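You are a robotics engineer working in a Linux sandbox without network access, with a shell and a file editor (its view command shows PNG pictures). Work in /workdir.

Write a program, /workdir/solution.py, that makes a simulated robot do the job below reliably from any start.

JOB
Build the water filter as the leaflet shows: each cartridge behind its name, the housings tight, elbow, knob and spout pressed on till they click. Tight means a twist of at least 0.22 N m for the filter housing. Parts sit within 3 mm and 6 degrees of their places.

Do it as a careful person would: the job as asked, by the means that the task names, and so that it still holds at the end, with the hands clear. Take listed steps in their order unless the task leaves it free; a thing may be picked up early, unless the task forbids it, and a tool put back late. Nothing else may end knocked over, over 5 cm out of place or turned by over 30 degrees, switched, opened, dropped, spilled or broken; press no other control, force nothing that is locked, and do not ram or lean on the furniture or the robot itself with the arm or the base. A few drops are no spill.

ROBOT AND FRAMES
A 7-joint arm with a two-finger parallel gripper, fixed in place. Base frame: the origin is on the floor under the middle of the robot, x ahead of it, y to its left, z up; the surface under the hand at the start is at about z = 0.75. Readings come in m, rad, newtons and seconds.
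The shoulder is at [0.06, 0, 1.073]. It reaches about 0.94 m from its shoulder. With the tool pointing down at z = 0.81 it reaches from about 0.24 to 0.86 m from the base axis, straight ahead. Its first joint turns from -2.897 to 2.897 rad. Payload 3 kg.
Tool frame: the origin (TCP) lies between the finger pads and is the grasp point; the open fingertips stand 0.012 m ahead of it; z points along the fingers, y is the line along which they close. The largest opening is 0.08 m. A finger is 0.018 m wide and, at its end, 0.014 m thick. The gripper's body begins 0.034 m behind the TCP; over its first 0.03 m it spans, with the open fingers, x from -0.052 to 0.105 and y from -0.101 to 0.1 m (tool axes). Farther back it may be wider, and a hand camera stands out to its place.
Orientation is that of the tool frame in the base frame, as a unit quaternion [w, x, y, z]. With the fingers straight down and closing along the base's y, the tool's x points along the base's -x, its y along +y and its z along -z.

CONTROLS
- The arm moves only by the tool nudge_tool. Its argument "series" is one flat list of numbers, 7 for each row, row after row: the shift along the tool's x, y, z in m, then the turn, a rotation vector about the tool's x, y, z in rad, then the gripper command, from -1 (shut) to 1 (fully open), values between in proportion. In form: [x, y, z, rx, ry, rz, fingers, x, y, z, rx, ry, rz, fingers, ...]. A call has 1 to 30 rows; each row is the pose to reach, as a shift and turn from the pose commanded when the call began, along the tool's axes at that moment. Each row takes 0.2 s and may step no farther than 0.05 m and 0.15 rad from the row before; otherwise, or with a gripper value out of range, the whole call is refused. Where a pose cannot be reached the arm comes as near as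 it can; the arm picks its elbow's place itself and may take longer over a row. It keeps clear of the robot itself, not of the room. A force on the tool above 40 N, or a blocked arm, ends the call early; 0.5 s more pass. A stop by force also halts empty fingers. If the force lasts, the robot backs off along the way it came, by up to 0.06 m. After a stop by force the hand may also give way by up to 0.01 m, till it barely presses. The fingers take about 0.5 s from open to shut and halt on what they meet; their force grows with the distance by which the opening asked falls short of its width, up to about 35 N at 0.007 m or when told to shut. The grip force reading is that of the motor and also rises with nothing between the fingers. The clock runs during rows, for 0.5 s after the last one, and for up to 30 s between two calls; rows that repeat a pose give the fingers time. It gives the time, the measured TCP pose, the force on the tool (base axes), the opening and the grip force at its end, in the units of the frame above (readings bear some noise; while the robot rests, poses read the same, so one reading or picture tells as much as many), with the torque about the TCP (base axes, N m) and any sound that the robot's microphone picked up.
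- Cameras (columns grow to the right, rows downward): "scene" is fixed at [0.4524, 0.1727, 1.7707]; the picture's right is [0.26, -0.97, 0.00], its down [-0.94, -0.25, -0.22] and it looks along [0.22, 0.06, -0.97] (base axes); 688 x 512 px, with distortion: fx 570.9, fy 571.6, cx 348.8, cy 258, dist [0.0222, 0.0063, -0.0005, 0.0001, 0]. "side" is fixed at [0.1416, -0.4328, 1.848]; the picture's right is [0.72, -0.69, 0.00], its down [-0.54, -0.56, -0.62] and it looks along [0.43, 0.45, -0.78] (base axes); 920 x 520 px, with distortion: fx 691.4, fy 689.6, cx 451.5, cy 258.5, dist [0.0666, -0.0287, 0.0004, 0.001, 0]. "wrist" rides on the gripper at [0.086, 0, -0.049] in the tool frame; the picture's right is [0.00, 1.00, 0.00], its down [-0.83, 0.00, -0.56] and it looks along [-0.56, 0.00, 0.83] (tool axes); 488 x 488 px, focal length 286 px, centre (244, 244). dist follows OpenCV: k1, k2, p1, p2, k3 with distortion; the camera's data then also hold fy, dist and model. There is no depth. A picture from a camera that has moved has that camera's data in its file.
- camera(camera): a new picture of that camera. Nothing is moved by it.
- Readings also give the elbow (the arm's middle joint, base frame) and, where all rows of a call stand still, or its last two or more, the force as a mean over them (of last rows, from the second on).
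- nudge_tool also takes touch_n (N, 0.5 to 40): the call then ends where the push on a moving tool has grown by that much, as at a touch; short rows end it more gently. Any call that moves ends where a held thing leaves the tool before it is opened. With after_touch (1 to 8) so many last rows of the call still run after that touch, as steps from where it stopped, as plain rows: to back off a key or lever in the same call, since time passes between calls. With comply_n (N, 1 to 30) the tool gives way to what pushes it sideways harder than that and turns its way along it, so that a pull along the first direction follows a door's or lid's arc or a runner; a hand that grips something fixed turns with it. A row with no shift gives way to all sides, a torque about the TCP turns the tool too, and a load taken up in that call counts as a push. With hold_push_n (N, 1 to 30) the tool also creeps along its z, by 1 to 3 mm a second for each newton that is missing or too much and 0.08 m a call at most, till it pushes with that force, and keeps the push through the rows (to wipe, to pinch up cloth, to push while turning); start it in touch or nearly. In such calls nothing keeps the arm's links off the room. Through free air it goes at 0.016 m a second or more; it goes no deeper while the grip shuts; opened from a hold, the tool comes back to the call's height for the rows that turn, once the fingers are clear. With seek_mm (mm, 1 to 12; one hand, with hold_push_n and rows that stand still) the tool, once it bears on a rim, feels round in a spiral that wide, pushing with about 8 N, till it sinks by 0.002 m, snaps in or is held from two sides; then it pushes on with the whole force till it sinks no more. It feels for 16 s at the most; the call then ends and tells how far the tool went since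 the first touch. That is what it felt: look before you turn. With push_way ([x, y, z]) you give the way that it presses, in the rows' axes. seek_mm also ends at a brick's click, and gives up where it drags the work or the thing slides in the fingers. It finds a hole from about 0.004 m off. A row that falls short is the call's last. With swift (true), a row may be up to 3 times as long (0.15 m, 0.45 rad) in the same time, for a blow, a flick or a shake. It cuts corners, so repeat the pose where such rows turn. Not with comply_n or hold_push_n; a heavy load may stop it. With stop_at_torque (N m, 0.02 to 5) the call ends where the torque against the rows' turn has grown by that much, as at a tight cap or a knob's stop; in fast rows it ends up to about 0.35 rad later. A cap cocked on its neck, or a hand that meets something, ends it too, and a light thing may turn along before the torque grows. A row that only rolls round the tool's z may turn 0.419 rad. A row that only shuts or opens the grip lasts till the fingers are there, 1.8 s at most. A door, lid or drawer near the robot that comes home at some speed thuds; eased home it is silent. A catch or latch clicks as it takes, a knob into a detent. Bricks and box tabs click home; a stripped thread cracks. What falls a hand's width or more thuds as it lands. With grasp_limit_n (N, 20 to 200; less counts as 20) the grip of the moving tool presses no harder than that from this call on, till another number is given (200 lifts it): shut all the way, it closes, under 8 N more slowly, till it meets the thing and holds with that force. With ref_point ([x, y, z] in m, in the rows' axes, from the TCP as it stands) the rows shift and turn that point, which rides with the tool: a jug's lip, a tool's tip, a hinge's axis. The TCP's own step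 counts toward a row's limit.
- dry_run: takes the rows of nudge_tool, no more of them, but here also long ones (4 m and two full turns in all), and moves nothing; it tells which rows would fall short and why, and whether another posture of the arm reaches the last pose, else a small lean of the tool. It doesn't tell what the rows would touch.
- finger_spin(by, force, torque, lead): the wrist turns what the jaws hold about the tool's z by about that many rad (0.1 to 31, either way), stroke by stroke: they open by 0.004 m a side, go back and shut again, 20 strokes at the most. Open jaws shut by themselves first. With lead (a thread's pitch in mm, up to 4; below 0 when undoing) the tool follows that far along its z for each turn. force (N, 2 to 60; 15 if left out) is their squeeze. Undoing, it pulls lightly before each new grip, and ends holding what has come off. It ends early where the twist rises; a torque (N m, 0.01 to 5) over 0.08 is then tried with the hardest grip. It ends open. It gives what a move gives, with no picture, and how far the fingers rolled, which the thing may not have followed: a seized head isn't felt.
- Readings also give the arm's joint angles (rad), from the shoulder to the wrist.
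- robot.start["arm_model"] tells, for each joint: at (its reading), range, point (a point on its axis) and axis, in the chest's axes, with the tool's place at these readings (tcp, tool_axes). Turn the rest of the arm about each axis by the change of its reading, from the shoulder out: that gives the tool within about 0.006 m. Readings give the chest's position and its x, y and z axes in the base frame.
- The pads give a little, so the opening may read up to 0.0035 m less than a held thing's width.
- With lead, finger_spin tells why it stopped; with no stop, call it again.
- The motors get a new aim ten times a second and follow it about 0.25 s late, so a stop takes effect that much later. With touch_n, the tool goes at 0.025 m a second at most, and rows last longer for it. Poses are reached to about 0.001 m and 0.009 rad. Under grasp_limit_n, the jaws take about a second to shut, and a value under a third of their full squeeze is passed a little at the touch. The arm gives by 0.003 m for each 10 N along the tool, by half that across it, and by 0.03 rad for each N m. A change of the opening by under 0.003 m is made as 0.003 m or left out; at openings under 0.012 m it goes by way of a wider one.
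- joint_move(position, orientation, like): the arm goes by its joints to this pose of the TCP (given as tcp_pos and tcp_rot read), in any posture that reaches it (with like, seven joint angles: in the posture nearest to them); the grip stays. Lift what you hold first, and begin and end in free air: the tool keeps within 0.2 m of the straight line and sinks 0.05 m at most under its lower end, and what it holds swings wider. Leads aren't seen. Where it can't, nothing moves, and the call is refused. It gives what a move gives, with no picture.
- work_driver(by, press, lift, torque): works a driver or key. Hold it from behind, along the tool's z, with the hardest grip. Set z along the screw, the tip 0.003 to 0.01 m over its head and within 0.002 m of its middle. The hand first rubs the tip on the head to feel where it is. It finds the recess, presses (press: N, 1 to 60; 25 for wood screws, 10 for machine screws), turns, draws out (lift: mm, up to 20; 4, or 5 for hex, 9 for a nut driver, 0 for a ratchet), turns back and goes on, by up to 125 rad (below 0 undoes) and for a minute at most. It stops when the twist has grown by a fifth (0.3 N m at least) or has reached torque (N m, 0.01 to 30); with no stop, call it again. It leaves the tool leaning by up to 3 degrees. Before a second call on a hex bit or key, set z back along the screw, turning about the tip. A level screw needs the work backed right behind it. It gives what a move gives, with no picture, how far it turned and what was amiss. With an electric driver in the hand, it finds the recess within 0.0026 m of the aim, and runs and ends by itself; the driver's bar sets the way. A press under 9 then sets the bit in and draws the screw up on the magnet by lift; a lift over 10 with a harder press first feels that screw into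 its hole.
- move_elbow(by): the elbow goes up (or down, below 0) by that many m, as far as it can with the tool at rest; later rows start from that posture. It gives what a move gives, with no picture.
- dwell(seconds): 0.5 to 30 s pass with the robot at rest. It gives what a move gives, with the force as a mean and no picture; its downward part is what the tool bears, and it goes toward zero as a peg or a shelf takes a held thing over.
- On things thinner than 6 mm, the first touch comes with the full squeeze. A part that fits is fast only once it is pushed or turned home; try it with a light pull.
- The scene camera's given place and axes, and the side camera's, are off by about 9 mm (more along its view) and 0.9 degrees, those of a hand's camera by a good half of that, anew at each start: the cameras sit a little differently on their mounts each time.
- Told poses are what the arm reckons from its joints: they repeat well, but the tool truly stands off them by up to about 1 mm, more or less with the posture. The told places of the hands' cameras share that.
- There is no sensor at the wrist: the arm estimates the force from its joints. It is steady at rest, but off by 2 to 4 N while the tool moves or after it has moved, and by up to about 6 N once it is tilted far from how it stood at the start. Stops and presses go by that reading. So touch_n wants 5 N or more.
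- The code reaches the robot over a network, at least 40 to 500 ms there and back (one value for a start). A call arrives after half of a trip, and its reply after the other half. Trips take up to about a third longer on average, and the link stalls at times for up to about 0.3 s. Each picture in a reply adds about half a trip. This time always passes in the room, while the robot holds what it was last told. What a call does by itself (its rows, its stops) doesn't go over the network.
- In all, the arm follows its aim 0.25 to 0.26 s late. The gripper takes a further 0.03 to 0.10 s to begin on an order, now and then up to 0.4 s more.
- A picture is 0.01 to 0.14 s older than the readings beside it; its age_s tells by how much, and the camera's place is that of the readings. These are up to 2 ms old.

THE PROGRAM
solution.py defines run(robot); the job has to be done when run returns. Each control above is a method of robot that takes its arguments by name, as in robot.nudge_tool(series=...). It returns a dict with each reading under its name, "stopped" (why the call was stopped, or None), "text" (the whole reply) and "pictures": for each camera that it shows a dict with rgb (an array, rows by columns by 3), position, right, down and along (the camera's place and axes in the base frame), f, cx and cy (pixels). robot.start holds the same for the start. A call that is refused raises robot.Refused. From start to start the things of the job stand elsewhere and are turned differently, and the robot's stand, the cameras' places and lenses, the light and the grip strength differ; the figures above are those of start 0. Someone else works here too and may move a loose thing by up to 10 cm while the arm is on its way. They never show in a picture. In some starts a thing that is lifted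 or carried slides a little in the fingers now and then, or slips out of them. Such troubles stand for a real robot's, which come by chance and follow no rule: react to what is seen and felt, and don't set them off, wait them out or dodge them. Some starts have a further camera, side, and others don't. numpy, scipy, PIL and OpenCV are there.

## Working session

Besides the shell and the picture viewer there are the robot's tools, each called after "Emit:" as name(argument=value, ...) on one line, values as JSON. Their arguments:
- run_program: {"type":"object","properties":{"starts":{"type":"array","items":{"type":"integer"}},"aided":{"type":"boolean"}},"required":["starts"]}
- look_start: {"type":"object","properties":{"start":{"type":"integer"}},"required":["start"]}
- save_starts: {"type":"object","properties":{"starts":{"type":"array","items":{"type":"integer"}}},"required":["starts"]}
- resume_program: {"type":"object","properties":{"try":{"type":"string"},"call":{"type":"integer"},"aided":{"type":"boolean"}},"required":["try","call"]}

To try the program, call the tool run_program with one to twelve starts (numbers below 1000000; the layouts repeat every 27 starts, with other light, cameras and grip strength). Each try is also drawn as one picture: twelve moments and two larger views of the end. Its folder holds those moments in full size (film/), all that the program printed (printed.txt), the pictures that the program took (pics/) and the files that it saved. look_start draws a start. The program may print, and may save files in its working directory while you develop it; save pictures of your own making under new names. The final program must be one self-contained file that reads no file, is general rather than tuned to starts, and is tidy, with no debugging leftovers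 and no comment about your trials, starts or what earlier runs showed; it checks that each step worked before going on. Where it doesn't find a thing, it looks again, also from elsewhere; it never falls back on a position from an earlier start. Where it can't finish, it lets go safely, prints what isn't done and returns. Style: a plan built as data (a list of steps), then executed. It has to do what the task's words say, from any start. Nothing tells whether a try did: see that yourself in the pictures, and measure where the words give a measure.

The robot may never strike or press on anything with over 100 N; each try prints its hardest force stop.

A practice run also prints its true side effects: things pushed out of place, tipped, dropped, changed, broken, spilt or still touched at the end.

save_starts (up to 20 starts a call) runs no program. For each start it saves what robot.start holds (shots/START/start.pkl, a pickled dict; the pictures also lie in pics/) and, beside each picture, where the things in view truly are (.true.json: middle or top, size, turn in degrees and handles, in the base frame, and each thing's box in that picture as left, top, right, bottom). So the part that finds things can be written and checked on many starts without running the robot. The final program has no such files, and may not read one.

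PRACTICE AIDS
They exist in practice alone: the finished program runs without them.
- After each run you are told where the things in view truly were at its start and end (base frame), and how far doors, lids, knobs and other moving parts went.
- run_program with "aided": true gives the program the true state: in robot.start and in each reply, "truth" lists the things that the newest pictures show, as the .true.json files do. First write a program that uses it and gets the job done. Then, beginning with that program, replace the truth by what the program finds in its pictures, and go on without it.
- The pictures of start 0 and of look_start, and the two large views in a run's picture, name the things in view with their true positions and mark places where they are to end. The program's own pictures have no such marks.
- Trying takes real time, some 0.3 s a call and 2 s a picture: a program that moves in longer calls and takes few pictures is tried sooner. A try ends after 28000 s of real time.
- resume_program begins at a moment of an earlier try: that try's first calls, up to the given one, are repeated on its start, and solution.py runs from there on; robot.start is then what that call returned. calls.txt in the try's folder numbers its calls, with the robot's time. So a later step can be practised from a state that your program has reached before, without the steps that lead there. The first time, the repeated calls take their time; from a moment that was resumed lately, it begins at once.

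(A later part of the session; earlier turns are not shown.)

Emit:
run_program(starts=[0,2,7,8,10,13,14,16,20,23], aided=true)

```text
start 0: the program ran to its end; ended at 750 s after 263 calls; force stops 1, the hardest at 47 N; side effects: none; picture: runs/016_start0/film.png
truly, at the start (base frame, m): filter base middle [0.643, 0.201, 0.779], turned -17.0 degrees; seal ring middle [0.577, 0.424, 0.768], turned 90.0 degrees; sediment cartridge middle [0.773, 0.524, 0.803], turned 90.0 degrees; seal ring middle [0.675, 0.424, 0.768], turned 90.0 degrees; carbon cartridge middle [0.577, 0.524, 0.803], turned 90.0 degrees; seal ring middle [0.773, 0.424, 0.768], turned 90.0 degrees; mineral cartridge middle [0.675, 0.524, 0.803], turned 90.0 degrees; filter housing middle [0.562, -0.042, 0.822], turned 89.0 degrees; filter housing middle [0.643, -0.042, 0.822], turned 8.0 degrees; filter housing middle [0.771, -0.047, 0.822], turned 53.0 degrees; inlet elbow middle [0.53, -0.154, 0.767], turned -119.0 degrees; valve knob middle [0.628, -0.137, 0.768], turned -79.0 degrees; filter spout middle [0.742, -0.153, 0.844], turned -92.0 degrees
truly, at the end (base frame, m): filter base middle [0.643, 0.2, 0.779], turned -18.0 degrees; seal ring middle [0.577, 0.424, 0.768], turned 90.0 degrees; sediment cartridge middle [0.773, 0.524, 0.803], turned 90.0 degrees; seal ring middle [0.675, 0.424, 0.768], turned 90.0 degrees; carbon cartridge middle [0.577, 0.524, 0.803], turned 90.0 degrees; seal ring middle [0.773, 0.424, 0.768], turned 90.0 degrees; mineral cartridge middle [0.675, 0.524, 0.803], turned 90.0 degrees; filter housing middle [0.562, -0.042, 0.822], turned 89.0 degrees; filter housing middle [0.643, -0.042, 0.822], turned 8.0 degrees; filter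 housing middle [0.771, -0.047, 0.822], turned 53.0 degrees; inlet elbow middle [0.523, 0.179, 0.8], turned -18.0 degrees; valve knob middle [0.629, 0.156, 0.794], turned -123.0 degrees; filter spout middle [0.746, -0.175, 0.844], turned -61.0 degrees; cartridge board middle [0.675, 0.472, 0.758], turned -90.0 degrees; filter leaflet middle [0.95, 0.193, 0.883], turned -91.0 degrees
knob: a move was cut short (stopped in row 30: the force on the tool passed its limit at 47 N (the readings are from after the stop); the commanded pose is now the measured one)
spout: no grip leads to its place
spout: no grip leads to its place
spout: no grip leads to its place
spout: no grip leads to its place
spout: no grip leads to its place
spout: no grip leads to its place
spout: no grip leads to its place
spout: no grip leads to its place
spout: no grip leads to its place
spout: no grip leads to its place
spout: no grip leads to its place
spout: no grip leads to its place
The water filter is built.

start 2: the program ran to its end; ended at 699 s after 230 calls; force stops 0; side effects: none; picture: runs/016_start2/film.png
truly, at the start (base frame, m): filter base middle [0.66, 0.139, 0.779], turned 15.0 degrees; seal ring middle [0.617, 0.354, 0.768], turned 96.0 degrees; sediment cartridge middle [0.791, 0.461, 0.803], turned -125.0 degrees; seal ring middle [0.714, 0.364, 0.768], turned 96.0 degrees; carbon cartridge middle [0.607, 0.453, 0.803], turned 96.0 degrees; seal ring middle [0.812, 0.374, 0.768], turned 96.0 degrees; mineral cartridge middle [0.704, 0.463, 0.803], turned 96.0 degrees; filter housing middle [0.624, -0.09, 0.822], turned 87.0 degrees; filter housing middle [0.722, -0.095, 0.822], turned 87.0 degrees; filter housing middle [0.826, -0.093, 0.822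], turned 137.0 degrees; inlet elbow middle [0.594, -0.185, 0.767], turned -140.0 degrees; valve knob middle [0.705, -0.2, 0.768], turned 87.0 degrees; filter spout middle [0.801, -0.205, 0.844], turned -93.0 degrees; housing board middle [0.719, -0.143, 0.762], turned -93.0 degrees; checked towel middle [0.704, -0.35, 0.773], its own corners [[0.709, -0.344, 0.751], [0.775, -0.278, 0.756], [0.67, -0.344, 0.78], [0.573, -0.328, 0.751]], 20% lying open
truly, at the end (base frame, m): filter base middle [0.659, 0.137, 0.779], turned 15.0 degrees; seal ring middle [0.617, 0.354, 0.768], turned 96.0 degrees; sediment cartridge middle [0.791, 0.461, 0.803], turned -125.0 degrees; seal ring middle [0.714, 0.364, 0.768], turned 96.0 degrees; carbon cartridge middle [0.607, 0.453, 0.803], turned 96.0 degrees; seal ring middle [0.812, 0.374, 0.768], turned 96.0 degrees; mineral cartridge middle [0.704, 0.463, 0.803], turned 96.0 degrees; filter housing middle [0.624, -0.09, 0.822], turned 87.0 degrees; filter housing middle [0.722, -0.095, 0.822], turned 87.0 degrees; filter housing middle [0.826, -0.093, 0.822], turned 137.0 degrees; inlet elbow middle [0.594, -0.185, 0.767], turned -140.0 degrees; valve knob middle [0.671, 0.093, 0.794], turned 119.0 degrees; filter spout middle [0.781, 0.094, 0.865], turned 13.0 degrees; filter leaflet middle [0.995, 0.147, 0.883], turned -90.0 degrees; housing board middle [0.719, -0.143, 0.762], turned -93.0 degrees
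elbow: no grip leads to its place
elbow: no grip leads to its place
elbow: no grip leads to its place
elbow: no grip leads to its place
elbow: no grip leads to its place
elbow: no grip leads to its place
elbow: no grip leads to its place
elbow: no grip leads to its place
elbow: no grip leads to its place
elbow: no grip leads to its place
elbow: no grip leads to its place
elbow: no grip leads to its place
The water filter is built.

start 7: the program ran to its end; ended at 726 s after 250 calls; force stops 0; side effects: none; picture: runs/016_start7/film.png
truly, at the start (base frame, m): filter base middle [0.778, 0.045, 0.779], turned 79.0 degrees; seal ring middle [0.609, 0.273, 0.768], turned 90.0 degrees; sediment cartridge middle [0.805, 0.373, 0.803], turned 90.0 degrees; seal ring middle [0.707, 0.273, 0.768], turned 90.0 degrees; carbon cartridge middle [0.609, 0.373, 0.803], turned 90.0 degrees; seal ring middle [0.805, 0.273, 0.768], turned 90.0 degrees; mineral cartridge middle [0.707, 0.373, 0.803], turned 90.0 degrees; filter housing middle [0.62, -0.175, 0.822], turned 9.0 degrees; filter housing middle [0.709, -0.189, 0.822], turned 91.0 degrees; filter housing middle [0.807, -0.186, 0.822], turned 91.0 degrees; inlet elbow middle [0.601, -0.297, 0.78], turned -89.0 degrees; valve knob middle [0.7, -0.295, 0.768], turned 91.0 degrees; filter spout middle [0.801, -0.301, 0.768], turned -10.0 degrees; housing board middle [0.71, -0.237, 0.762], turned -89.0 degrees
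truly, at the end (base frame, m): filter base middle [0.663, 0.039, 0.779], turned 82.0 degrees; seal ring middle [0.609, 0.273, 0.768], turned 90.0 degrees; sediment cartridge middle [0.805, 0.373, 0.803], turned 90.0 degrees; seal ring middle [0.707, 0.273, 0.768], turned 90.0 degrees; carbon cartridge middle [0.609, 0.373, 0.803], turned 90.0 degrees; seal ring middle [0.805, 0.273, 0.768], turned 90.0 degrees; mineral cartridge middle [0.707, 0.373, 0.803], turned 90.0 degrees; filter housing middle [0.62, -0.175, 0.822], turned 9.0 degrees; filter housing middle [0.709, -0.189, 0.822], turned 91.0 degrees; filter housing middle [0.807, -0.186, 0.822], turned 91.0 degrees; inlet elbow middle [0.601, -0.297, 0.78], turned -89.0 degrees; valve knob middle [0.708, 0.033, 0.794], turned -126.0 degrees; filter spout middle [0.801, -0.301, 0.768], turned -10.0 degrees; housing board middle [0.71, -0.237, 0.762], turned -89.0 degrees; checked towel middle [0.704, -0.45, 0.773], its own corners [[0.709, -0.444, 0.751], [0.775, -0.378, 0.756], [0.67, -0.444, 0.78], [0.573, -0.428, 0.751]], 20% lying open; filter leaflet middle [0.986, 0.106, 0.883], turned -89.0 degrees
elbow: no grip leads to its place
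elbow: no grip leads to its place
elbow: no grip leads to its place
elbow: no grip leads to its place
elbow: no grip leads to its place
elbow: no grip leads to its place
elbow: no grip leads to its place
elbow: no grip leads to its place
elbow: no grip leads to its place
elbow: no grip leads to its place
elbow: no grip leads to its place
elbow: no grip leads to its place
spout: no grip leads to its place
spout: no grip leads to its place
spout: no grip leads to its place
spout: no grip leads to its place
spout: no grip leads to its place
spout: no grip leads to its place
spout: no grip leads to its place
spout: no grip leads to its place
spout: no grip leads to its place
spout: no grip leads to its place
spout: no grip leads to its place
spout: no grip leads to its place
The water filter is built.

start 8: the program ran to its end; ended at 639 s after 213 calls; force stops 0; side effects: none; picture: runs/016_start8/film.png
truly, at the start (base frame, m): filter base middle [0.74, 0.041, 0.779], turned -97.0 degrees; seal ring middle [0.627, 0.274, 0.768], turned 90.0 degrees; sediment cartridge middle [0.823, 0.374, 0.803], turned 90.0 degrees; seal ring middle [0.725, 0.274, 0.768], turned 90.0 degrees; carbon cartridge middle [0.627, 0.374, 0.803], turned 90.0 degrees; seal ring middle [0.823, 0.274, 0.768], turned 90.0 degrees; mineral cartridge middle [0.743, 0.39, 0.803], turned -169.0 degrees; filter housing middle [0.609, -0.192, 0.822], turned 93.0 degrees; filter housing middle [0.702, -0.208, 0.822], turned -24.0 degrees; filter housing middle [0.804, -0.183, 0.822], turned 93.0 degrees; inlet elbow middle [0.601, -0.298, 0.78], turned -87.0 degrees; valve knob middle [0.709, -0.302, 0.768], turned -167.0 degrees; filter spout middle [0.795, -0.29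, 0.844], turned -88.0 degrees
truly, at the end (base frame, m): filter base middle [0.739, 0.041, 0.779], turned -97.0 degrees; seal ring middle [0.627, 0.274, 0.768], turned 90.0 degrees; sediment cartridge middle [0.823, 0.374, 0.803], turned 90.0 degrees; seal ring middle [0.725, 0.274, 0.768], turned 90.0 degrees; carbon cartridge middle [0.627, 0.374, 0.803], turned 90.0 degrees; seal ring middle [0.823, 0.274, 0.768], turned 90.0 degrees; mineral cartridge middle [0.743, 0.39, 0.803], turned -169.0 degrees; filter housing middle [0.609, -0.192, 0.822], turned 93.0 degrees; filter housing middle [0.702, -0.208, 0.822], turned -24.0 degrees; filter housing middle [0.804, -0.183, 0.822], turned 93.0 degrees; inlet elbow middle [0.697, 0.155, 0.8], turned -97.0 degrees; valve knob middle [0.693, 0.047, 0.794], turned 135.0 degrees; filter spout middle [0.653, -0.058, 0.865], turned -96.0 degrees; housing board middle [0.709, -0.235, 0.762], turned -87.0 degrees
knob: it is not where it was seen
The water filter is built.

start 10: the program ran to its end; ended at 691 s after 263 calls; force stops 0; side effects: none; picture: runs/016_start10/film.png
truly, at the start (base frame, m): filter base middle [0.613, -0.014, 0.779], turned 176.0 degrees; seal ring middle [0.577, 0.274, 0.768], turned 90.0 degrees; sediment cartridge middle [0.773, 0.374, 0.803], turned 90.0 degrees; seal ring middle [0.675, 0.274, 0.768], turned 90.0 degrees; carbon cartridge middle [0.577, 0.374, 0.803], turned 90.0 degrees; seal ring middle [0.773, 0.274, 0.768], turned 90.0 degrees; mineral cartridge middle [0.675, 0.374, 0.803], turned 90.0 degrees; filter housing middle [0.571, -0.175, 0.822], turned 89.0 degrees; filter housing middle [0.669, -0.176, 0.822], turned 89.0 degrees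; filter housing middle [0.767, -0.178, 0.822], turned 89.0 degrees; inlet elbow middle [0.524, -0.286, 0.767], turned -68.0 degrees; valve knob middle [0.655, -0.282, 0.768], turned 89.0 degrees; filter spout middle [0.751, -0.284, 0.844], turned -91.0 degrees; housing board middle [0.668, -0.224, 0.762], turned -91.0 degrees
truly, at the end (base frame, m): filter base middle [0.611, -0.015, 0.779], turned 176.0 degrees; seal ring middle [0.577, 0.274, 0.768], turned 90.0 degrees; sediment cartridge middle [0.773, 0.374, 0.803], turned 90.0 degrees; seal ring middle [0.675, 0.274, 0.768], turned 90.0 degrees; carbon cartridge middle [0.577, 0.374, 0.803], turned 90.0 degrees; seal ring middle [0.773, 0.274, 0.768], turned 90.0 degrees; mineral cartridge middle [0.675, 0.374, 0.803], turned 90.0 degrees; filter housing middle [0.571, -0.175, 0.822], turned 89.0 degrees; filter housing middle [0.669, -0.176, 0.822], turned 89.0 degrees; filter housing middle [0.767, -0.177, 0.822], turned 89.0 degrees; inlet elbow middle [0.723, 0.033, 0.8], turned 175.0 degrees; valve knob middle [0.615, 0.031, 0.794], turned -67.0 degrees; filter spout middle [0.694, -0.265, 0.772], turned 153.0 degrees; housing board middle [0.668, -0.224, 0.762], turned -91.0 degrees; checked towel middle [0.654, -0.45, 0.773], its own corners [[0.659, -0.444, 0.751], [0.725, -0.378, 0.756], [0.615, -0.431, 0.775], [0.523, -0.428, 0.751]], 20% lying open; filter leaflet middle [0.948, 0.007, 0.883], turned -89.0 degrees
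spout: the part slipped from the fingers
spout: no grip leads to its place
spout: no grip leads to its place
spout: no grip leads to its place
spout: no grip leads to its place
spout: no grip leads to its place
spout: no grip leads to its place
spout: no grip leads to its place
spout: no grip leads to its place
spout: no grip leads to its place
spout: no grip leads to its place
spout: no grip leads to its place
The water filter is built.

start 13: the program ran to its end; ended at 645 s after 251 calls; force stops 0; side effects: none; picture: runs/016_start13/film.png
truly, at the start (base frame, m): filter base middle [0.726, 0.099, 0.779], turned -177.0 degrees; seal ring middle [0.627, 0.324, 0.768], turned 90.0 degrees; sediment cartridge middle [0.84, 0.422, 0.803], turned -40.0 degrees; seal ring middle [0.725, 0.324, 0.768], turned 90.0 degrees; carbon cartridge middle [0.623, 0.439, 0.803], turned 50.0 degrees; seal ring middle [0.823, 0.324, 0.768], turned 90.0 degrees; mineral cartridge middle [0.74, 0.436, 0.803], turned -170.0 degrees; filter housing middle [0.61, -0.127, 0.822], turned 86.0 degrees; filter housing middle [0.708, -0.135, 0.822], turned 86.0 degrees; filter housing middle [0.806, -0.143, 0.822], turned 86.0 degrees; inlet elbow middle [0.59, -0.232, 0.78], turned -94.0 degrees; valve knob middle [0.688, -0.24, 0.768], turned 86.0 degrees; filter spout middle [0.8, -0.228, 0.768], turned 176.0 degrees
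truly, at the end (base frame, m): filter base middle [0.653, 0.088, 0.779], turned 177.0 degrees; seal ring middle [0.627, 0.324, 0.768], turned 90.0 degrees; sediment cartridge middle [0.84, 0.422, 0.803], turned -40.0 degrees; seal ring middle [0.725, 0.324, 0.768], turned 90.0 degrees; carbon cartridge middle [0.623, 0.439, 0.803], turned 50.0 degrees; seal ring middle [0.823, 0.324, 0.768], turned 90.0 degrees; mineral cartridge middle [0.74, 0.436, 0.803], turned -170.0 degrees; filter housing middle [0.61, -0.127, 0.822], turned 86.0 degrees; filter housing middle [0.708, -0.135, 0.822], turned 86.0 degrees; filter housing middle [0.806, -0.143, 0.822], turned 86.0 degrees; inlet elbow middle [0.763, 0.139, 0.8], turned 179.0 degrees; valve knob middle [0.655, 0.134, 0.794], turned -66.0 degrees; filter spout middle [0.8, -0.228, 0.768], turned 176.0 degrees; housing board middle [0.704, -0.183, 0.762], turned -94.0 degrees; checked towel middle [0.704, -0.4, 0.773], its own corners [[0.709, -0.394, 0.751], [0.775, -0.328, 0.756], [0.67, -0.394, 0.78], [0.573, -0.378, 0.751]], 20% lying open; filter leaflet middle [0.995, 0.097, 0.883], turned -90.0 degrees
spout: no grip leads to its place
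spout: no grip leads to its place
spout: no grip leads to its place
spout: no grip leads to its place
spout: no grip leads to its place
spout: no grip leads to its place
spout: no grip leads to its place
spout: no grip leads to its place
spout: no grip leads to its place
spout: no grip leads to its place
spout: no grip leads to its place
spout: no grip leads to its place
The water filter is built.

start 14: the program ran to its end; ended at 1733 s after 523 calls; force stops 0; side effects: none; picture: runs/016_start14/film.png
truly, at the start (base frame, m): filter base middle [0.609, -0.297, 0.779], turned 141.0 degrees; seal ring middle [0.678, -0.099, 0.768], turned 50.0 degrees; sediment cartridge middle [0.888, -0.127, 0.803], turned 0.0 degrees; seal ring middle [0.754, -0.162, 0.768], turned 50.0 degrees; carbon cartridge middle [0.742, -0.022, 0.803], turned 50.0 degrees; seal ring middle [0.829, -0.225, 0.768], turned 50.0 degrees; mineral cartridge middle [0.818, -0.085, 0.803], turned 50.0 degrees; filter housing middle [0.354, -0.408, 0.822], turned 52.0 degrees; filter housing middle [0.431, -0.469, 0.822], turned 52.0 degrees; filter housing middle [0.524, -0.523, 0.822], turned -165.0 degrees; inlet elbow middle [0.28, -0.471, 0.767], turned 174.0 degrees; valve knob middle [0.357, -0.545, 0.768], turned 52.0 degrees; filter spout middle [0.446, -0.628, 0.763], turned -87.0 degrees
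truly, at the end (base frame, m): filter base middle [0.563, -0.29, 0.779], turned 141.0 degrees; seal ring middle [0.678, -0.099, 0.768], turned 50.0 degrees; sediment cartridge middle [0.888, -0.127, 0.803], turned 0.0 degrees; seal ring middle [0.754, -0.162, 0.768], turned 50.0 degrees; carbon cartridge middle [0.742, -0.022, 0.803], turned 50.0 degrees; seal ring middle [0.829, -0.225, 0.768], turned 50.0 degrees; mineral cartridge middle [0.818, -0.085, 0.803], turned 50.0 degrees; filter housing middle [0.354, -0.408, 0.822], turned 52.0 degrees; filter housing middle [0.432, -0.469, 0.822], turned 52.0 degrees; filter housing middle [0.524, -0.523, 0.822], turned -165.0 degrees; inlet elbow middle [0.682, -0.314, 0.8], turned 141.0 degrees; valve knob middle [0.592, -0.254, 0.794], turned -120.0 degrees; filter spout middle [0.519, -0.161, 0.865], turned 157.0 degrees; cartridge board middle [0.784, -0.125, 0.758], turned -130.0 degrees
elbow: no grip leads to its place
spout: it has slid in the fingers
The water filter is built.

start 16: the program ran to its end; ended at 787 s after 266 calls; force stops 0; side effects: none; picture: runs/016_start16/film.png
truly, at the start (base frame, m): filter base middle [0.674, 0.143, 0.779], turned 1.0 degrees; seal ring middle [0.567, 0.315, 0.768], turned 93.0 degrees; sediment cartridge middle [0.758, 0.423, 0.803], turned 93.0 degrees; seal ring middle [0.664, 0.319, 0.768], turned 93.0 degrees; carbon cartridge middle [0.562, 0.415, 0.803], turned 93.0 degrees; seal ring middle [0.762, 0.323, 0.768], turned 93.0 degrees; mineral cartridge middle [0.66, 0.419, 0.803], turned 93.0 degrees; filter housing middle [0.563, -0.15, 0.822], turned 20.0 degrees; filter housing middle [0.645, -0.14, 0.822], turned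 91.0 degrees; filter housing middle [0.763, -0.14, 0.822], turned -103.0 degrees; inlet elbow middle [0.537, -0.248, 0.78], turned -89.0 degrees; valve knob middle [0.635, -0.246, 0.768], turned 91.0 degrees; filter spout middle [0.791, -0.259, 0.763], turned -23.0 degrees
truly, at the end (base frame, m): filter base middle [0.674, 0.143, 0.779], turned 1.0 degrees; seal ring middle [0.567, 0.315, 0.768], turned 93.0 degrees; sediment cartridge middle [0.758, 0.423, 0.803], turned 93.0 degrees; seal ring middle [0.664, 0.319, 0.768], turned 93.0 degrees; carbon cartridge middle [0.562, 0.415, 0.803], turned 93.0 degrees; seal ring middle [0.762, 0.323, 0.768], turned 93.0 degrees; mineral cartridge middle [0.66, 0.419, 0.803], turned 93.0 degrees; filter housing middle [0.563, -0.15, 0.822], turned 20.0 degrees; filter housing middle [0.645, -0.14, 0.822], turned 91.0 degrees; filter housing middle [0.763, -0.14, 0.822], turned -103.0 degrees; inlet elbow middle [0.568, 0.086, 0.8], turned 4.0 degrees; valve knob middle [0.675, 0.097, 0.794], turned 48.0 degrees; filter spout middle [0.784, 0.071, 0.865], turned 2.0 degrees; filter leaflet middle [0.947, 0.089, 0.883], turned -91.0 degrees; housing board middle [0.646, -0.188, 0.762], turned -89.0 degrees
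The water filter is built.

start 20: the program ran to its end; ended at 2032 s after 704 calls; force stops 0; side effects: none; picture: runs/016_start20/film.png
truly, at the start (base frame, m): filter base middle [0.688, 0.096, 0.779], turned -171.0 degrees; seal ring middle [0.566, 0.358, 0.768], turned 96.0 degrees; sediment cartridge middle [0.75, 0.478, 0.803], turned 96.0 degrees; seal ring middle [0.664, 0.368, 0.768], turned 96.0 degrees; carbon cartridge middle [0.576, 0.448, 0.803], turned 128.0 degrees; seal ring middle [0.761, 0.379, 0.768], turned 96.0 degrees; mineral cartridge middle [0.653, 0.468, 0.803], turned 96.0 degrees; filter housing middle [0.57, -0.075, 0.822], turned 89.0 degrees; filter housing middle [0.668, -0.076, 0.822], turned 89.0 degrees; filter housing middle [0.754, -0.074, 0.822], turned 156.0 degrees; inlet elbow middle [0.549, -0.259, 0.77], turned -92.0 degrees; valve knob middle [0.655, -0.182, 0.768], turned 89.0 degrees; filter spout middle [0.751, -0.184, 0.844], turned -91.0 degrees; checked towel middle [0.654, -0.35, 0.773], its own corners [[0.659, -0.344, 0.751], [0.725, -0.278, 0.756], [0.62, -0.344, 0.78], [0.523, -0.328, 0.751]], 20% lying open; housing board middle [0.667, -0.124, 0.762], turned -91.0 degrees
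truly, at the end (base frame, m): filter base middle [0.687, 0.095, 0.779], turned -170.0 degrees; seal ring middle [0.566, 0.358, 0.768], turned 96.0 degrees; sediment cartridge middle [0.75, 0.478, 0.803], turned 96.0 degrees; seal ring middle [0.664, 0.368, 0.768], turned 96.0 degrees; carbon cartridge middle [0.576, 0.448, 0.803], turned 128.0 degrees; seal ring middle [0.761, 0.379, 0.768], turned 96.0 degrees; mineral cartridge middle [0.653, 0.468, 0.803], turned 96.0 degrees; filter housing middle [0.57, -0.075, 0.822], turned 89.0 degrees; filter housing middle [0.668, -0.076, 0.822], turned 89.0 degrees; filter housing middle [0.754, -0.074, 0.822], turned 156.0 degrees; inlet elbow middle [0.783, 0.168, 0.8], turned -170.0 degrees; valve knob middle [0.679, 0.14, 0.794], turned -18.0 degrees; filter spout middle [0.561, 0.149, 0.866], turned -159.0 degrees
knob: it has slid in the fingers
The water filter is built.

start 23: the program did not end by itself; ended at 216 s after 89 calls; force stops 0; side effects: none; picture: runs/016_start23/film.png
truly, at the start (base frame, m): filter base middle [0.679, 0.043, 0.779], turned 8.0 degrees; seal ring middle [0.577, 0.324, 0.768], turned 90.0 degrees; sediment cartridge middle [0.779, 0.435, 0.803], turned 38.0 degrees; seal ring middle [0.675, 0.324, 0.768], turned 90.0 degrees; carbon cartridge middle [0.561, 0.437, 0.803], turned -72.0 degrees; seal ring middle [0.773, 0.324, 0.768], turned 90.0 degrees; mineral cartridge middle [0.69, 0.436, 0.803], turned -130.0 degrees; filter housing middle [0.577, -0.13, 0.822], turned 90.0 degrees; filter housing middle [0.675, -0.13, 0.822], turned 90.0 degrees; filter housing middle [0.768, -0.119, 0.822], turned 168.0 degrees; inlet elbow middle [0.565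, -0.236, 0.78], turned -90.0 degrees; valve knob middle [0.663, -0.236, 0.768], turned 90.0 degrees; filter spout middle [0.759, -0.237, 0.844], turned -90.0 degrees
truly, at the end (base frame, m): filter base middle [0.679, 0.043, 0.779], turned 8.0 degrees; seal ring middle [0.577, 0.324, 0.768], turned 90.0 degrees; sediment cartridge middle [0.779, 0.435, 0.803], turned 38.0 degrees; seal ring middle [0.675, 0.324, 0.768], turned 90.0 degrees; carbon cartridge middle [0.561, 0.437, 0.803], turned -72.0 degrees; seal ring middle [0.773, 0.324, 0.768], turned 90.0 degrees; mineral cartridge middle [0.69, 0.436, 0.803], turned -130.0 degrees; filter housing middle [0.577, -0.13, 0.822], turned 90.0 degrees; filter housing middle [0.675, -0.13, 0.822], turned 90.0 degrees; filter housing middle [0.768, -0.119, 0.822], turned 168.0 degrees; inlet elbow middle [0.565, -0.236, 0.78], turned -90.0 degrees; valve knob middle [0.663, -0.236, 0.768], turned 90.0 degrees; filter spout middle [0.759, -0.237, 0.844], turned -90.0 degrees; napkin middle [0.617, 0.564, 0.77], its own corners [[0.641, 0.543, 0.751], [0.505, 0.536, 0.77], [0.535, 0.582, 0.814], [0.758, 0.584, 0.756]], 21% lying open; cartridge board middle [0.675, 0.372, 0.758], turned -90.0 degrees
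```

```bash
cd /workdir; ls; ls runs | tail -30; wc -l src/*.py; cat mk.sh
```

```text
cal.pkl
cam.py
col.pkl
dev.py
dv.py
exp.py
g7.pkl
geo.py
lg.py
lib0.py
meas2.py
meas3.py
mk.sh
montage.py
mp.py
o1.txt
o2.txt
pics
pr.py
runs
sh.py
shots
solution.py
src
start0
sub.py
t1.py
t10.py
t11.py
t12.py
t13.py
t14.py
t15.py
t2.py
t3.py
t4.py
t5.py
t6.py
t7.py
t8.py
t9.py
tr.py
viz
011_start20
011_start22
011_start25
011_start3
011_start4
011_start7
012_start4
012_start7
013_start0
013_start10
013_start13
013_start14
013_start2
013_start20
013_start25
013_start5
014_start1
014_start6
015_start1
015_start6
016_start0
016_start10
016_start13
016_start14
016_start16
016_start2
016_start20
016_start23
016_start7
016_start8
  106 src/a_frames.py
  264 src/b_parts.py
  284 src/c_arm.py
  283 src/d_view.py
  135 src/e_search.py
  376 src/f_bench.py
  155 src/g_route.py
  197 src/h_hand.py
  216 src/i_plan.py
 2016 total
cd /workdir; cat src/*.py dev.py > solution.py && python -c "import solution"
```

```bash
cd /workdir; cat src/a_frames.py src/b_parts.py
```

```text
"""Builds the water filter: rings, cartridges, housings, elbow, knob and spout.

Things are found by fitting their shapes to pictures of the wrist camera. Every grip, view and
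path is chosen against a height map of what was seen. PLAN, at the end, lists the steps.
"""
import copy
import re
from dataclasses import dataclass, replace
from functools import cached_property
from typing import Callable, NamedTuple

import cv2
import numpy as np
from scipy import ndimage
from scipy.spatial import ConvexHull, KDTree
from scipy.spatial.transform import Rotation

MM = 0.001
DEG = np.pi / 180
TABLE = 0.75
X, Y, Z = np.eye(3)


class Mishap(Exception):
    """Something did not go as planned; the step is tried again from a fresh look."""


# ---------------------------------------------------------------------------------------------
# Poses (4 x 4 matrices)
# ---------------------------------------------------------------------------------------------

def pose_of(at=(0, 0, 0), turn=(0, 0, 0)):
    """A pose from a place and a rotation vector."""
    pose = np.eye(4)
    pose[:3, :3] = Rotation.from_rotvec(turn).as_matrix()
    pose[:3, 3] = at
    return pose


def turned(axis, angle):
    return pose_of(turn=np.multiply(axis, angle))


def shifted(pose, by):
    return pose_of(at=by) @ pose


def placed(pose, points):
    """Points taken through a pose, or through each of a stack of poses."""
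    return np.asarray(points) @ np.swapaxes(pose[..., :3, :3], -1, -2) + pose[..., None, :3, 3]


def turn_of(pose):
    return Rotation.from_matrix(pose[..., :3, :3]).as_rotvec()


def between(first, second):
    """The second pose as seen from the first."""
    return np.linalg.inv(first) @ second


def unit(vectors):
    return vectors / (np.linalg.norm(vectors, axis=-1, keepdims=True) + 1e-12)


def length(vectors):
    return np.linalg.norm(vectors, axis=-1)


def wrapped(angle):
    return (angle + np.pi) % (2 * np.pi) - np.pi


def heading(angle):
    return np.array([np.cos(angle), np.sin(angle), 0.0])


def spread(low, high, spacing):
    """Evenly spaced values that include both ends."""
    return np.linspace(low, high, int(np.ceil(abs(high - low) / spacing - 1e-9)) + 1)


def some(points, most):
    return points[np.linspace(0, len(points) - 1, min(most, len(points))).astype(int)]


def lattice(*axes):
    return np.stack(np.meshgrid(*axes, indexing="ij"), -1).reshape(-1, len(axes))


def box_points(x, y, z, spacing):
    """Points on the faces of a box whose sides are given as ranges in mm."""
    points = lattice(*(spread(*side, spacing) for side in (x, y, z)))
    on_face = (points == points.min(0)).any(1) | (points == points.max(0)).any(1)
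    return points[on_face] * MM


def circle(axis, count):
    """Unit vectors all round an axis."""
    first = unit(np.cross(axis, X if abs(axis[0]) < 0.9 else Y))
    angles = (np.arange(count)[:, None] + 0.5) * 2 * np.pi / count
    return np.cos(angles) * first + np.sin(angles) * np.cross(axis, first)


SPINS = np.array([turned(Z, angle) for angle in np.arange(0, 360, 15) * DEG])
DOWNWARD = turned(Y, np.pi)


# ---------------------------------------------------------------------------------------------
# The parts: shapes (given in mm), ways to rest and ways to be gripped
# ---------------------------------------------------------------------------------------------

class Cone(NamedTuple):
    """A cylinder or cone. `edges` names what shows: rims a and b, and the sides s."""
    a: tuple
    b: tuple
    radius_a: float
    radius_b: float
    colour: str = ""
    edges: str = "abs"
    opaque: bool = True
    bulky: bool = True


class Grip(NamedTuple):
    tool: np.ndarray
    width: float
    opening: float
    cost: float


def upright(bottom, top, radius, colour="", edges="abs", at=(0, 0), top_radius=None, **flags):
    return Cone((*at, bottom), (*at, top), radius, top_radius or radius, colour, edges, **flags)


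def mark(height, radius, at=(0, 0)):
    """The rim of a hole."""
    return upright(height - 0.1, height, radius, edges="b", at=at, opaque=False, bulky=False)


def pipe(points, radius, colour, edges="s", **flags):
    return [Cone(a, b, radius, radius, colour, edges, **flags) for a, b in zip(points, points[1:])]


def rounded_edge(half_x, half_y, height, radius):
    x, y, z = half_x - radius, half_y - radius, height - radius
    return pipe([(-x, -y, z), (x, -y, z), (x, y, z), (-x, y, z), (-x, -y, z)], radius, "")


class Shape:
    """Cones, perhaps on a slab (half length, half width, height, colour), sampled in metres."""

    def __init__(self, cones, slab=None):
        self.slab = None if slab is None else np.array(slab[:3]) * MM
        rims, sides, coats, skin, solids = [], [], [], [], []
        for cone in cones:
            a, b = np.array(cone.a) * MM, np.array(cone.b) * MM
            radii = np.array([cone.radius_a, cone.radius_b]) * MM
            axis, span = unit(b - a), length(b - a)
            for name, centre, radius in zip("ab", (a, b), radii):
                if name in cone.edges:
                    out = circle(axis, int(14 + radius / (1.2 * MM)))
                    rims.append(np.c_[centre + radius * out, np.cross(axis, out)])
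            if "s" in cone.edges:
                count = int(np.clip(span / (3 * MM), 1, 10 + span / (16 * MM)))
                sides += [np.r_[a + share * (b - a), axis, np.interp(share, (0, 1), radii)]
                          for share in (np.arange(count) + 0.5) / count]
            if cone.colour:
                coats += [(cone.colour, point) for point in self.surface(a, b, radii, 6 * MM, 0.7)]
            if cone.bulky:
                skin.append(self.surface(a, b, radii, 1.3 * MM, 0.0))
            if cone.opaque:
                solids.append(np.r_[a, axis, span, radii.min()])
        if slab is not None:
            x, y, z = self.slab
            faces = box_points((-slab[0], slab[0]), (-slab[1], slab[1]), (0, slab[2]), 1.5)
            skin.append(faces[faces[:, 2] > 0])
            across = np.linspace(-0.93, 0.93, 9)
            coats += [(slab[3], point) for point in lattice(across * x, across * y, [z])]
        self.rims, self.sides = np.vstack(rims or [np.empty((0, 6))]), np.reshape(sides, (-1, 7))
        self.solids = np.reshape(solids, (-1, 8))
        self.skin = np.vstack(skin)
        self.coat = np.array([point for _, point in coats])
        self.coat_colour = np.array([colour for colour, _ in coats])
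        self.ground = "wood" if slab is not None and slab[3] == "green" else "ground"
        self.middle = (self.skin.min(0) + self.skin.max(0)) / 2
        self.size = length(self.skin - self.middle).max()

    @property
    def outline(self):
        return some(self.skin, 300)

    def joined(self, other, pose):
        """This shape with another one fixed to it."""
        whole = copy.copy(self)
        for name in ("rims", "sides", "solids", "skin", "coat"):
            rows = getattr(other, name).copy()
            rows[:, :3] = placed(pose, rows[:, :3])
            if rows.shape[1] > 3:
                rows[:, 3:6] = rows[:, 3:6] @ pose[:3, :3].T
            setattr(whole, name, np.vstack([getattr(self, name), rows]))
        whole.coat_colour = np.concatenate([self.coat_colour, other.coat_colour])
        whole.size = length(whole.skin - whole.middle).max()
        return whole

    @staticmethod
    def surface(a, b, radii, spacing, lid_from):
        """Points on a cone's wall and on its lids."""
        axis = unit(b - a)
        count = max(1, int(np.ceil(length(b - a) / spacing)))
        hoops = [(a + share * (b - a), np.interp(share, (0, 1), radii))
                 for share in ((np.arange(count) + 0.5) / count if lid_from else
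                               np.linspace(0, 1, count + 1))]
        for centre, radius in zip((a, b), radii):
            hoops += [(centre, r) for r in ([lid_from * radius] if lid_from else
                                            np.arange(0, radius, spacing))]
        return np.vstack([centre + radius * circle(axis, int(3 + 2 * np.pi * radius / spacing))
                          for centre, radius in hoops])


def grips_at(point, closing, width, leans, cost=0.0, clearance=10, backs=(0,)):
    """Grips on a point (mm) with the fingers closing along an axis and leaning about it."""
    facing = turned(Z, np.arctan2(-closing[0], closing[1]))
    return [Grip(pose_of(np.array(point) * MM) @ facing @ turned(Y, lean * DEG) @ DOWNWARD
                 @ pose_of(-back * MM * Z), width * MM, min(width + 2 * clearance, 80) * MM,
                 cost + 0.12 * back)
            for lean in leans for back in backs]


def both_ways(point, closing, *args, **options):
    """The same grips with the camera on either side."""
    return grips_at(point, closing, *args, **options) + grips_at(point, -closing, *args, **options)


@dataclass(eq=False)
class Kind:
    """A kind of thing.

    likely: the likeness from which it counts as seen; rests: its poses on level ground at height
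    zero, upright first; spacing: the step of a search for it; play: how far its height and tilt
    stray from a rest; stemmed: it stands upright only in a holder; squat: it can be let go tilted.
    """
    shape: Shape
    likely: float
    rests: tuple = (np.eye(4),)
    grips: tuple = ()
    round: bool = False
    spacing: float = 3.5 * MM
    play: tuple = (1 * MM, 0.4 * DEG)
    stemmed: bool = False
    squat: bool = False

    def spins_freely(self, pose):
        """Whether turning it about the vertical changes nothing."""
        return self.round and abs(pose[2, 2]) > 0.9


def lying(radius, side=1):
    return pose_of(radius * MM * Z, side * 90 * DEG * Y)


def while_lying(radius, places, cost):
    """Plumb grips that serve to shift a lying part. Places: (point, closing axis, width)."""
    return [grip._replace(tool=between(lying(radius, side), grip.tool))
            for side in (1, -1) for (along, across), closing, width in places
            for clearance, extra in ((8, 0), (4, 2))
            for grip in both_ways((side * along, across, radius), closing, width, (0,), cost + extra,
                                  clearance, backs=(12 - 0.6 * radius, 12 - 0.3 * radius))]


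BOSSES = [(-88, 28), (0, 28), (88, 28)]
INLET, VALVE, OUTLET = (-108, -46), (0, -46), (108, -46)
PLATE_TOP, BOSS_TOP, SOCKET_TOP = 28, 42, 44
LEANS = range(-60, 61, 10)
STEEP_LEANS = [*range(-65, -24, 5), *range(25, 66, 5)]

BASE = Kind(
    Shape(rounded_edge(135, 70, PLATE_TOP, 3)
          + [cone for at in BOSSES for cone in (
              upright(PLATE_TOP, 39.7, 23.8, "grey", at=at),
              upright(39.7, BOSS_TOP, 23.8, "", "b", at, 21.9),
              upright(BOSS_TOP, 55, 6, "", "s", at, bulky=False),
              upright(55, 58, 6, "", "b", at, 3, bulky=False))]
          + [cone for at in (INLET, OUTLET) for cone in (
              upright(PLATE_TOP, SOCKET_TOP, 11.7, "grey", at=at), mark(SOCKET_TOP, 8.2, at))]
          + [upright(PLATE_TOP, 33.3, 12, "grey", at=VALVE),
             upright(33.3, 45, 4, "", "s", VALVE)],
          slab=(135, 70, PLATE_TOP, "grey")),
    likely=0.45, spacing=8 * MM,
    grips=[grip for point, width, cost in (((0, 28, 42.5), 47.6, 0), ((*VALVE, 47.5), 8, 6),
                                           ((*OUTLET, 45), 23.4, 9))
           for closing in (X, Y) for grip in both_ways(point, closing, width, (-20, 0, 20), cost, 7,
                                                       backs=(0, 3))])

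BOARD = Kind(Shape(rounded_edge(160, 105, 8, 1), slab=(160, 105, 8, "green")), likely=0.3,
             spacing=12 * MM)
HOLDER = Shape([upright(0, 16, 14.4, "green"), mark(16, 6.5)])
HOLDERS = [(-100, 58, 8), (115, 58, 8)]

RING = Kind(
    Shape([upright(0.4, 3.6, radius, edges="ab", opaque=False, bulky=False) for radius in (29, 24.8)]
          + pipe([(*26.9 * heading(angle)[:2], 2) for angle in spread(0, 2 * np.pi, 0.4)],
                 2.05, "red", "")),
    grips=[Grip(pose_of((0, 27 * MM, tips * MM)) @ turned(X, -roll * DEG) @ turned(Z, side)
                @ DOWNWARD @ pose_of(-12 * MM * Z), 4.4 * MM, 16 * MM, cost + 0.1 * roll)
           for tips, cost in ((-0.3, 0.0), (0.8, 1.0)) for roll in (0, 4, 8, 12)
           for side in (0, np.pi)],
    likely=0.36, rests=(np.eye(4), pose_of(8 * MM * Z)), round=True, spacing=2 * MM,
    play=(3 * MM, 3 * DEG))


def cartridge(colour, body_colour, likely):
    return Kind(
        Shape([upright(0, 5, 20.8, colour), upright(5, 85, 19.8, body_colour, "s"),
               upright(85, 90, 20.8, colour), mark(90, 6.5), mark(0, 6.5)]),
        likely, rests=(np.eye(4), lying(20.8)), round=True,
        grips=grips_at((0, 0, 72), Y, 40, LEANS, clearance=12, backs=(0, 4)))


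SEDIMENT = cartridge("white", "white", 0.47)
CARBON = cartridge("black", "black", 0.35)
MINERAL = cartridge("orange", "grit", 0.55)

CAP_GRIP, = grips_at((0, 0, 127), Y, 40, (0,))
HOUSING = Kind(
    Shape([upright(0, 14.5, 29.2, "blue"), upright(14.5, 104, 28, "", "s"),
           upright(104, 110, 28.4, "blue"), upright(110, 126, 20, "blue", "as"),
           upright(126, 128, 20, "blue", "b", top_radius=18)]),
    likely=0.42, rests=(np.eye(4), lying(29)), round=True,
    grips=grips_at((0, 0, 125.5), Y, 40, range(-20, 21, 10), backs=(0, 2.5))
    + grips_at((0, 0, 105), Y, 57, LEANS, cost=2.5))

KNOB = Kind(
    Shape([upright(0, 18.5, 14.7, "blue"), upright(18.5, 20, 14.7, "blue", "", top_radius=13),
           mark(0, 4.2)]),
    likely=0.45, rests=(np.eye(4), lying(14.6), pose_of(20 * MM * Z, np.pi * Y)),
    round=True, squat=True, spacing=3 * MM,
    grips=grips_at((0, 0, 10), Y, 29.3, range(-150, 151, 10), clearance=8, backs=(4.5, 7, 9)))

ELBOW = Kind(
    Shape([upright(0, 1.8, 4.3, "", "a", top_radius=6), upright(1.8, 14, 6, "white", "s"),
           upright(14, 40, 9.5, "white"), Cone((0, -6, 32), (0, -26, 32), 8, 8, "white", "bs"),
           Cone((0, -26, 32), (0, -30, 32), 7, 7, "blue", "bs")]),
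    rests=(np.eye(4), lying(9.5), lying(9.5, -1), pose_of(40 * MM * Z, np.pi * Y)),
    grips=both_ways((0, 0, 30), X, 19, LEANS, clearance=8, backs=(0, 3))
    + both_ways((0, -10.2, 32), Y, 39.5, STEEP_LEANS, cost=1.0, clearance=7, backs=(5, 8, 11))
    + both_ways((0, -10.2, 29), Y, 39.5, (-150, -135, 135, 150), cost=1.0, clearance=7,
                backs=(6, 9, 12))
    + while_lying(9.5, [((36, -10.2), Y, 39.5), ((20, 0), X, 40), ((20, 5), X, 40),
                        ((32, -23), X, 16)], cost=1.0),
    likely=0.38, spacing=3 * MM, play=(2 * MM, 4 * DEG), stemmed=True, squat=True)

SPOUT_RISE = [(0, -30 + 30 * np.cos(a), 135 + 30 * np.sin(a)) for a in spread(0, np.pi / 2, 0.3)]
SPOUT_FALL = [(0, -42 - 19 * np.sin(a), 146 + 19 * np.cos(a)) for a in spread(0, np.pi / 2, 0.4)]
TUBE = 4.75
SPOUT = Kind(
    Shape([upright(0, 1.8, 4.3, "", "a", top_radius=6), upright(1.8, 14, 6, "chrome", "s"),
           upright(14, 40, 12.8, "grey"), upright(40, 135, TUBE, "chrome", "s"),
           *pipe(SPOUT_RISE[:-1], TUBE, "chrome"),
           *pipe(SPOUT_RISE[-2:] + SPOUT_FALL[:2], TUBE, "grey"),
           *pipe(SPOUT_FALL[1:], TUBE, "chrome"),
           Cone(SPOUT_FALL[-1], (0, -61, 127), TUBE, TUBE, "chrome", "bs")]),
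    rests=(pose_of(2 * MM * Z, 2.8 * DEG * X),
           *(pose_of(height * MM * Z, side * slope * DEG * Y)
             for height, slope in ((15.4, 93.6), (13, 90)) for side in (1, -1))),
    grips=both_ways((0, -2, 144), X, 10, (0,), clearance=9)
    + both_ways((0, 0, 116), Y, 10, (-65, -55, -45, 45, 55, 65), 2.0, clearance=7, backs=(5, 7, 9))
    + both_ways((0, 0, 102), Y, 10, (-65, -60, 60, 65), 2.0, clearance=7, backs=(5, 7, 9))
    + while_lying(13, [((29, 0), Y, 26)], cost=1.0) + while_lying(5, [((70, 0), Y, 10)], cost=2.0),
    likely=0.33, play=(3 * MM, 3 * DEG), stemmed=True)
```

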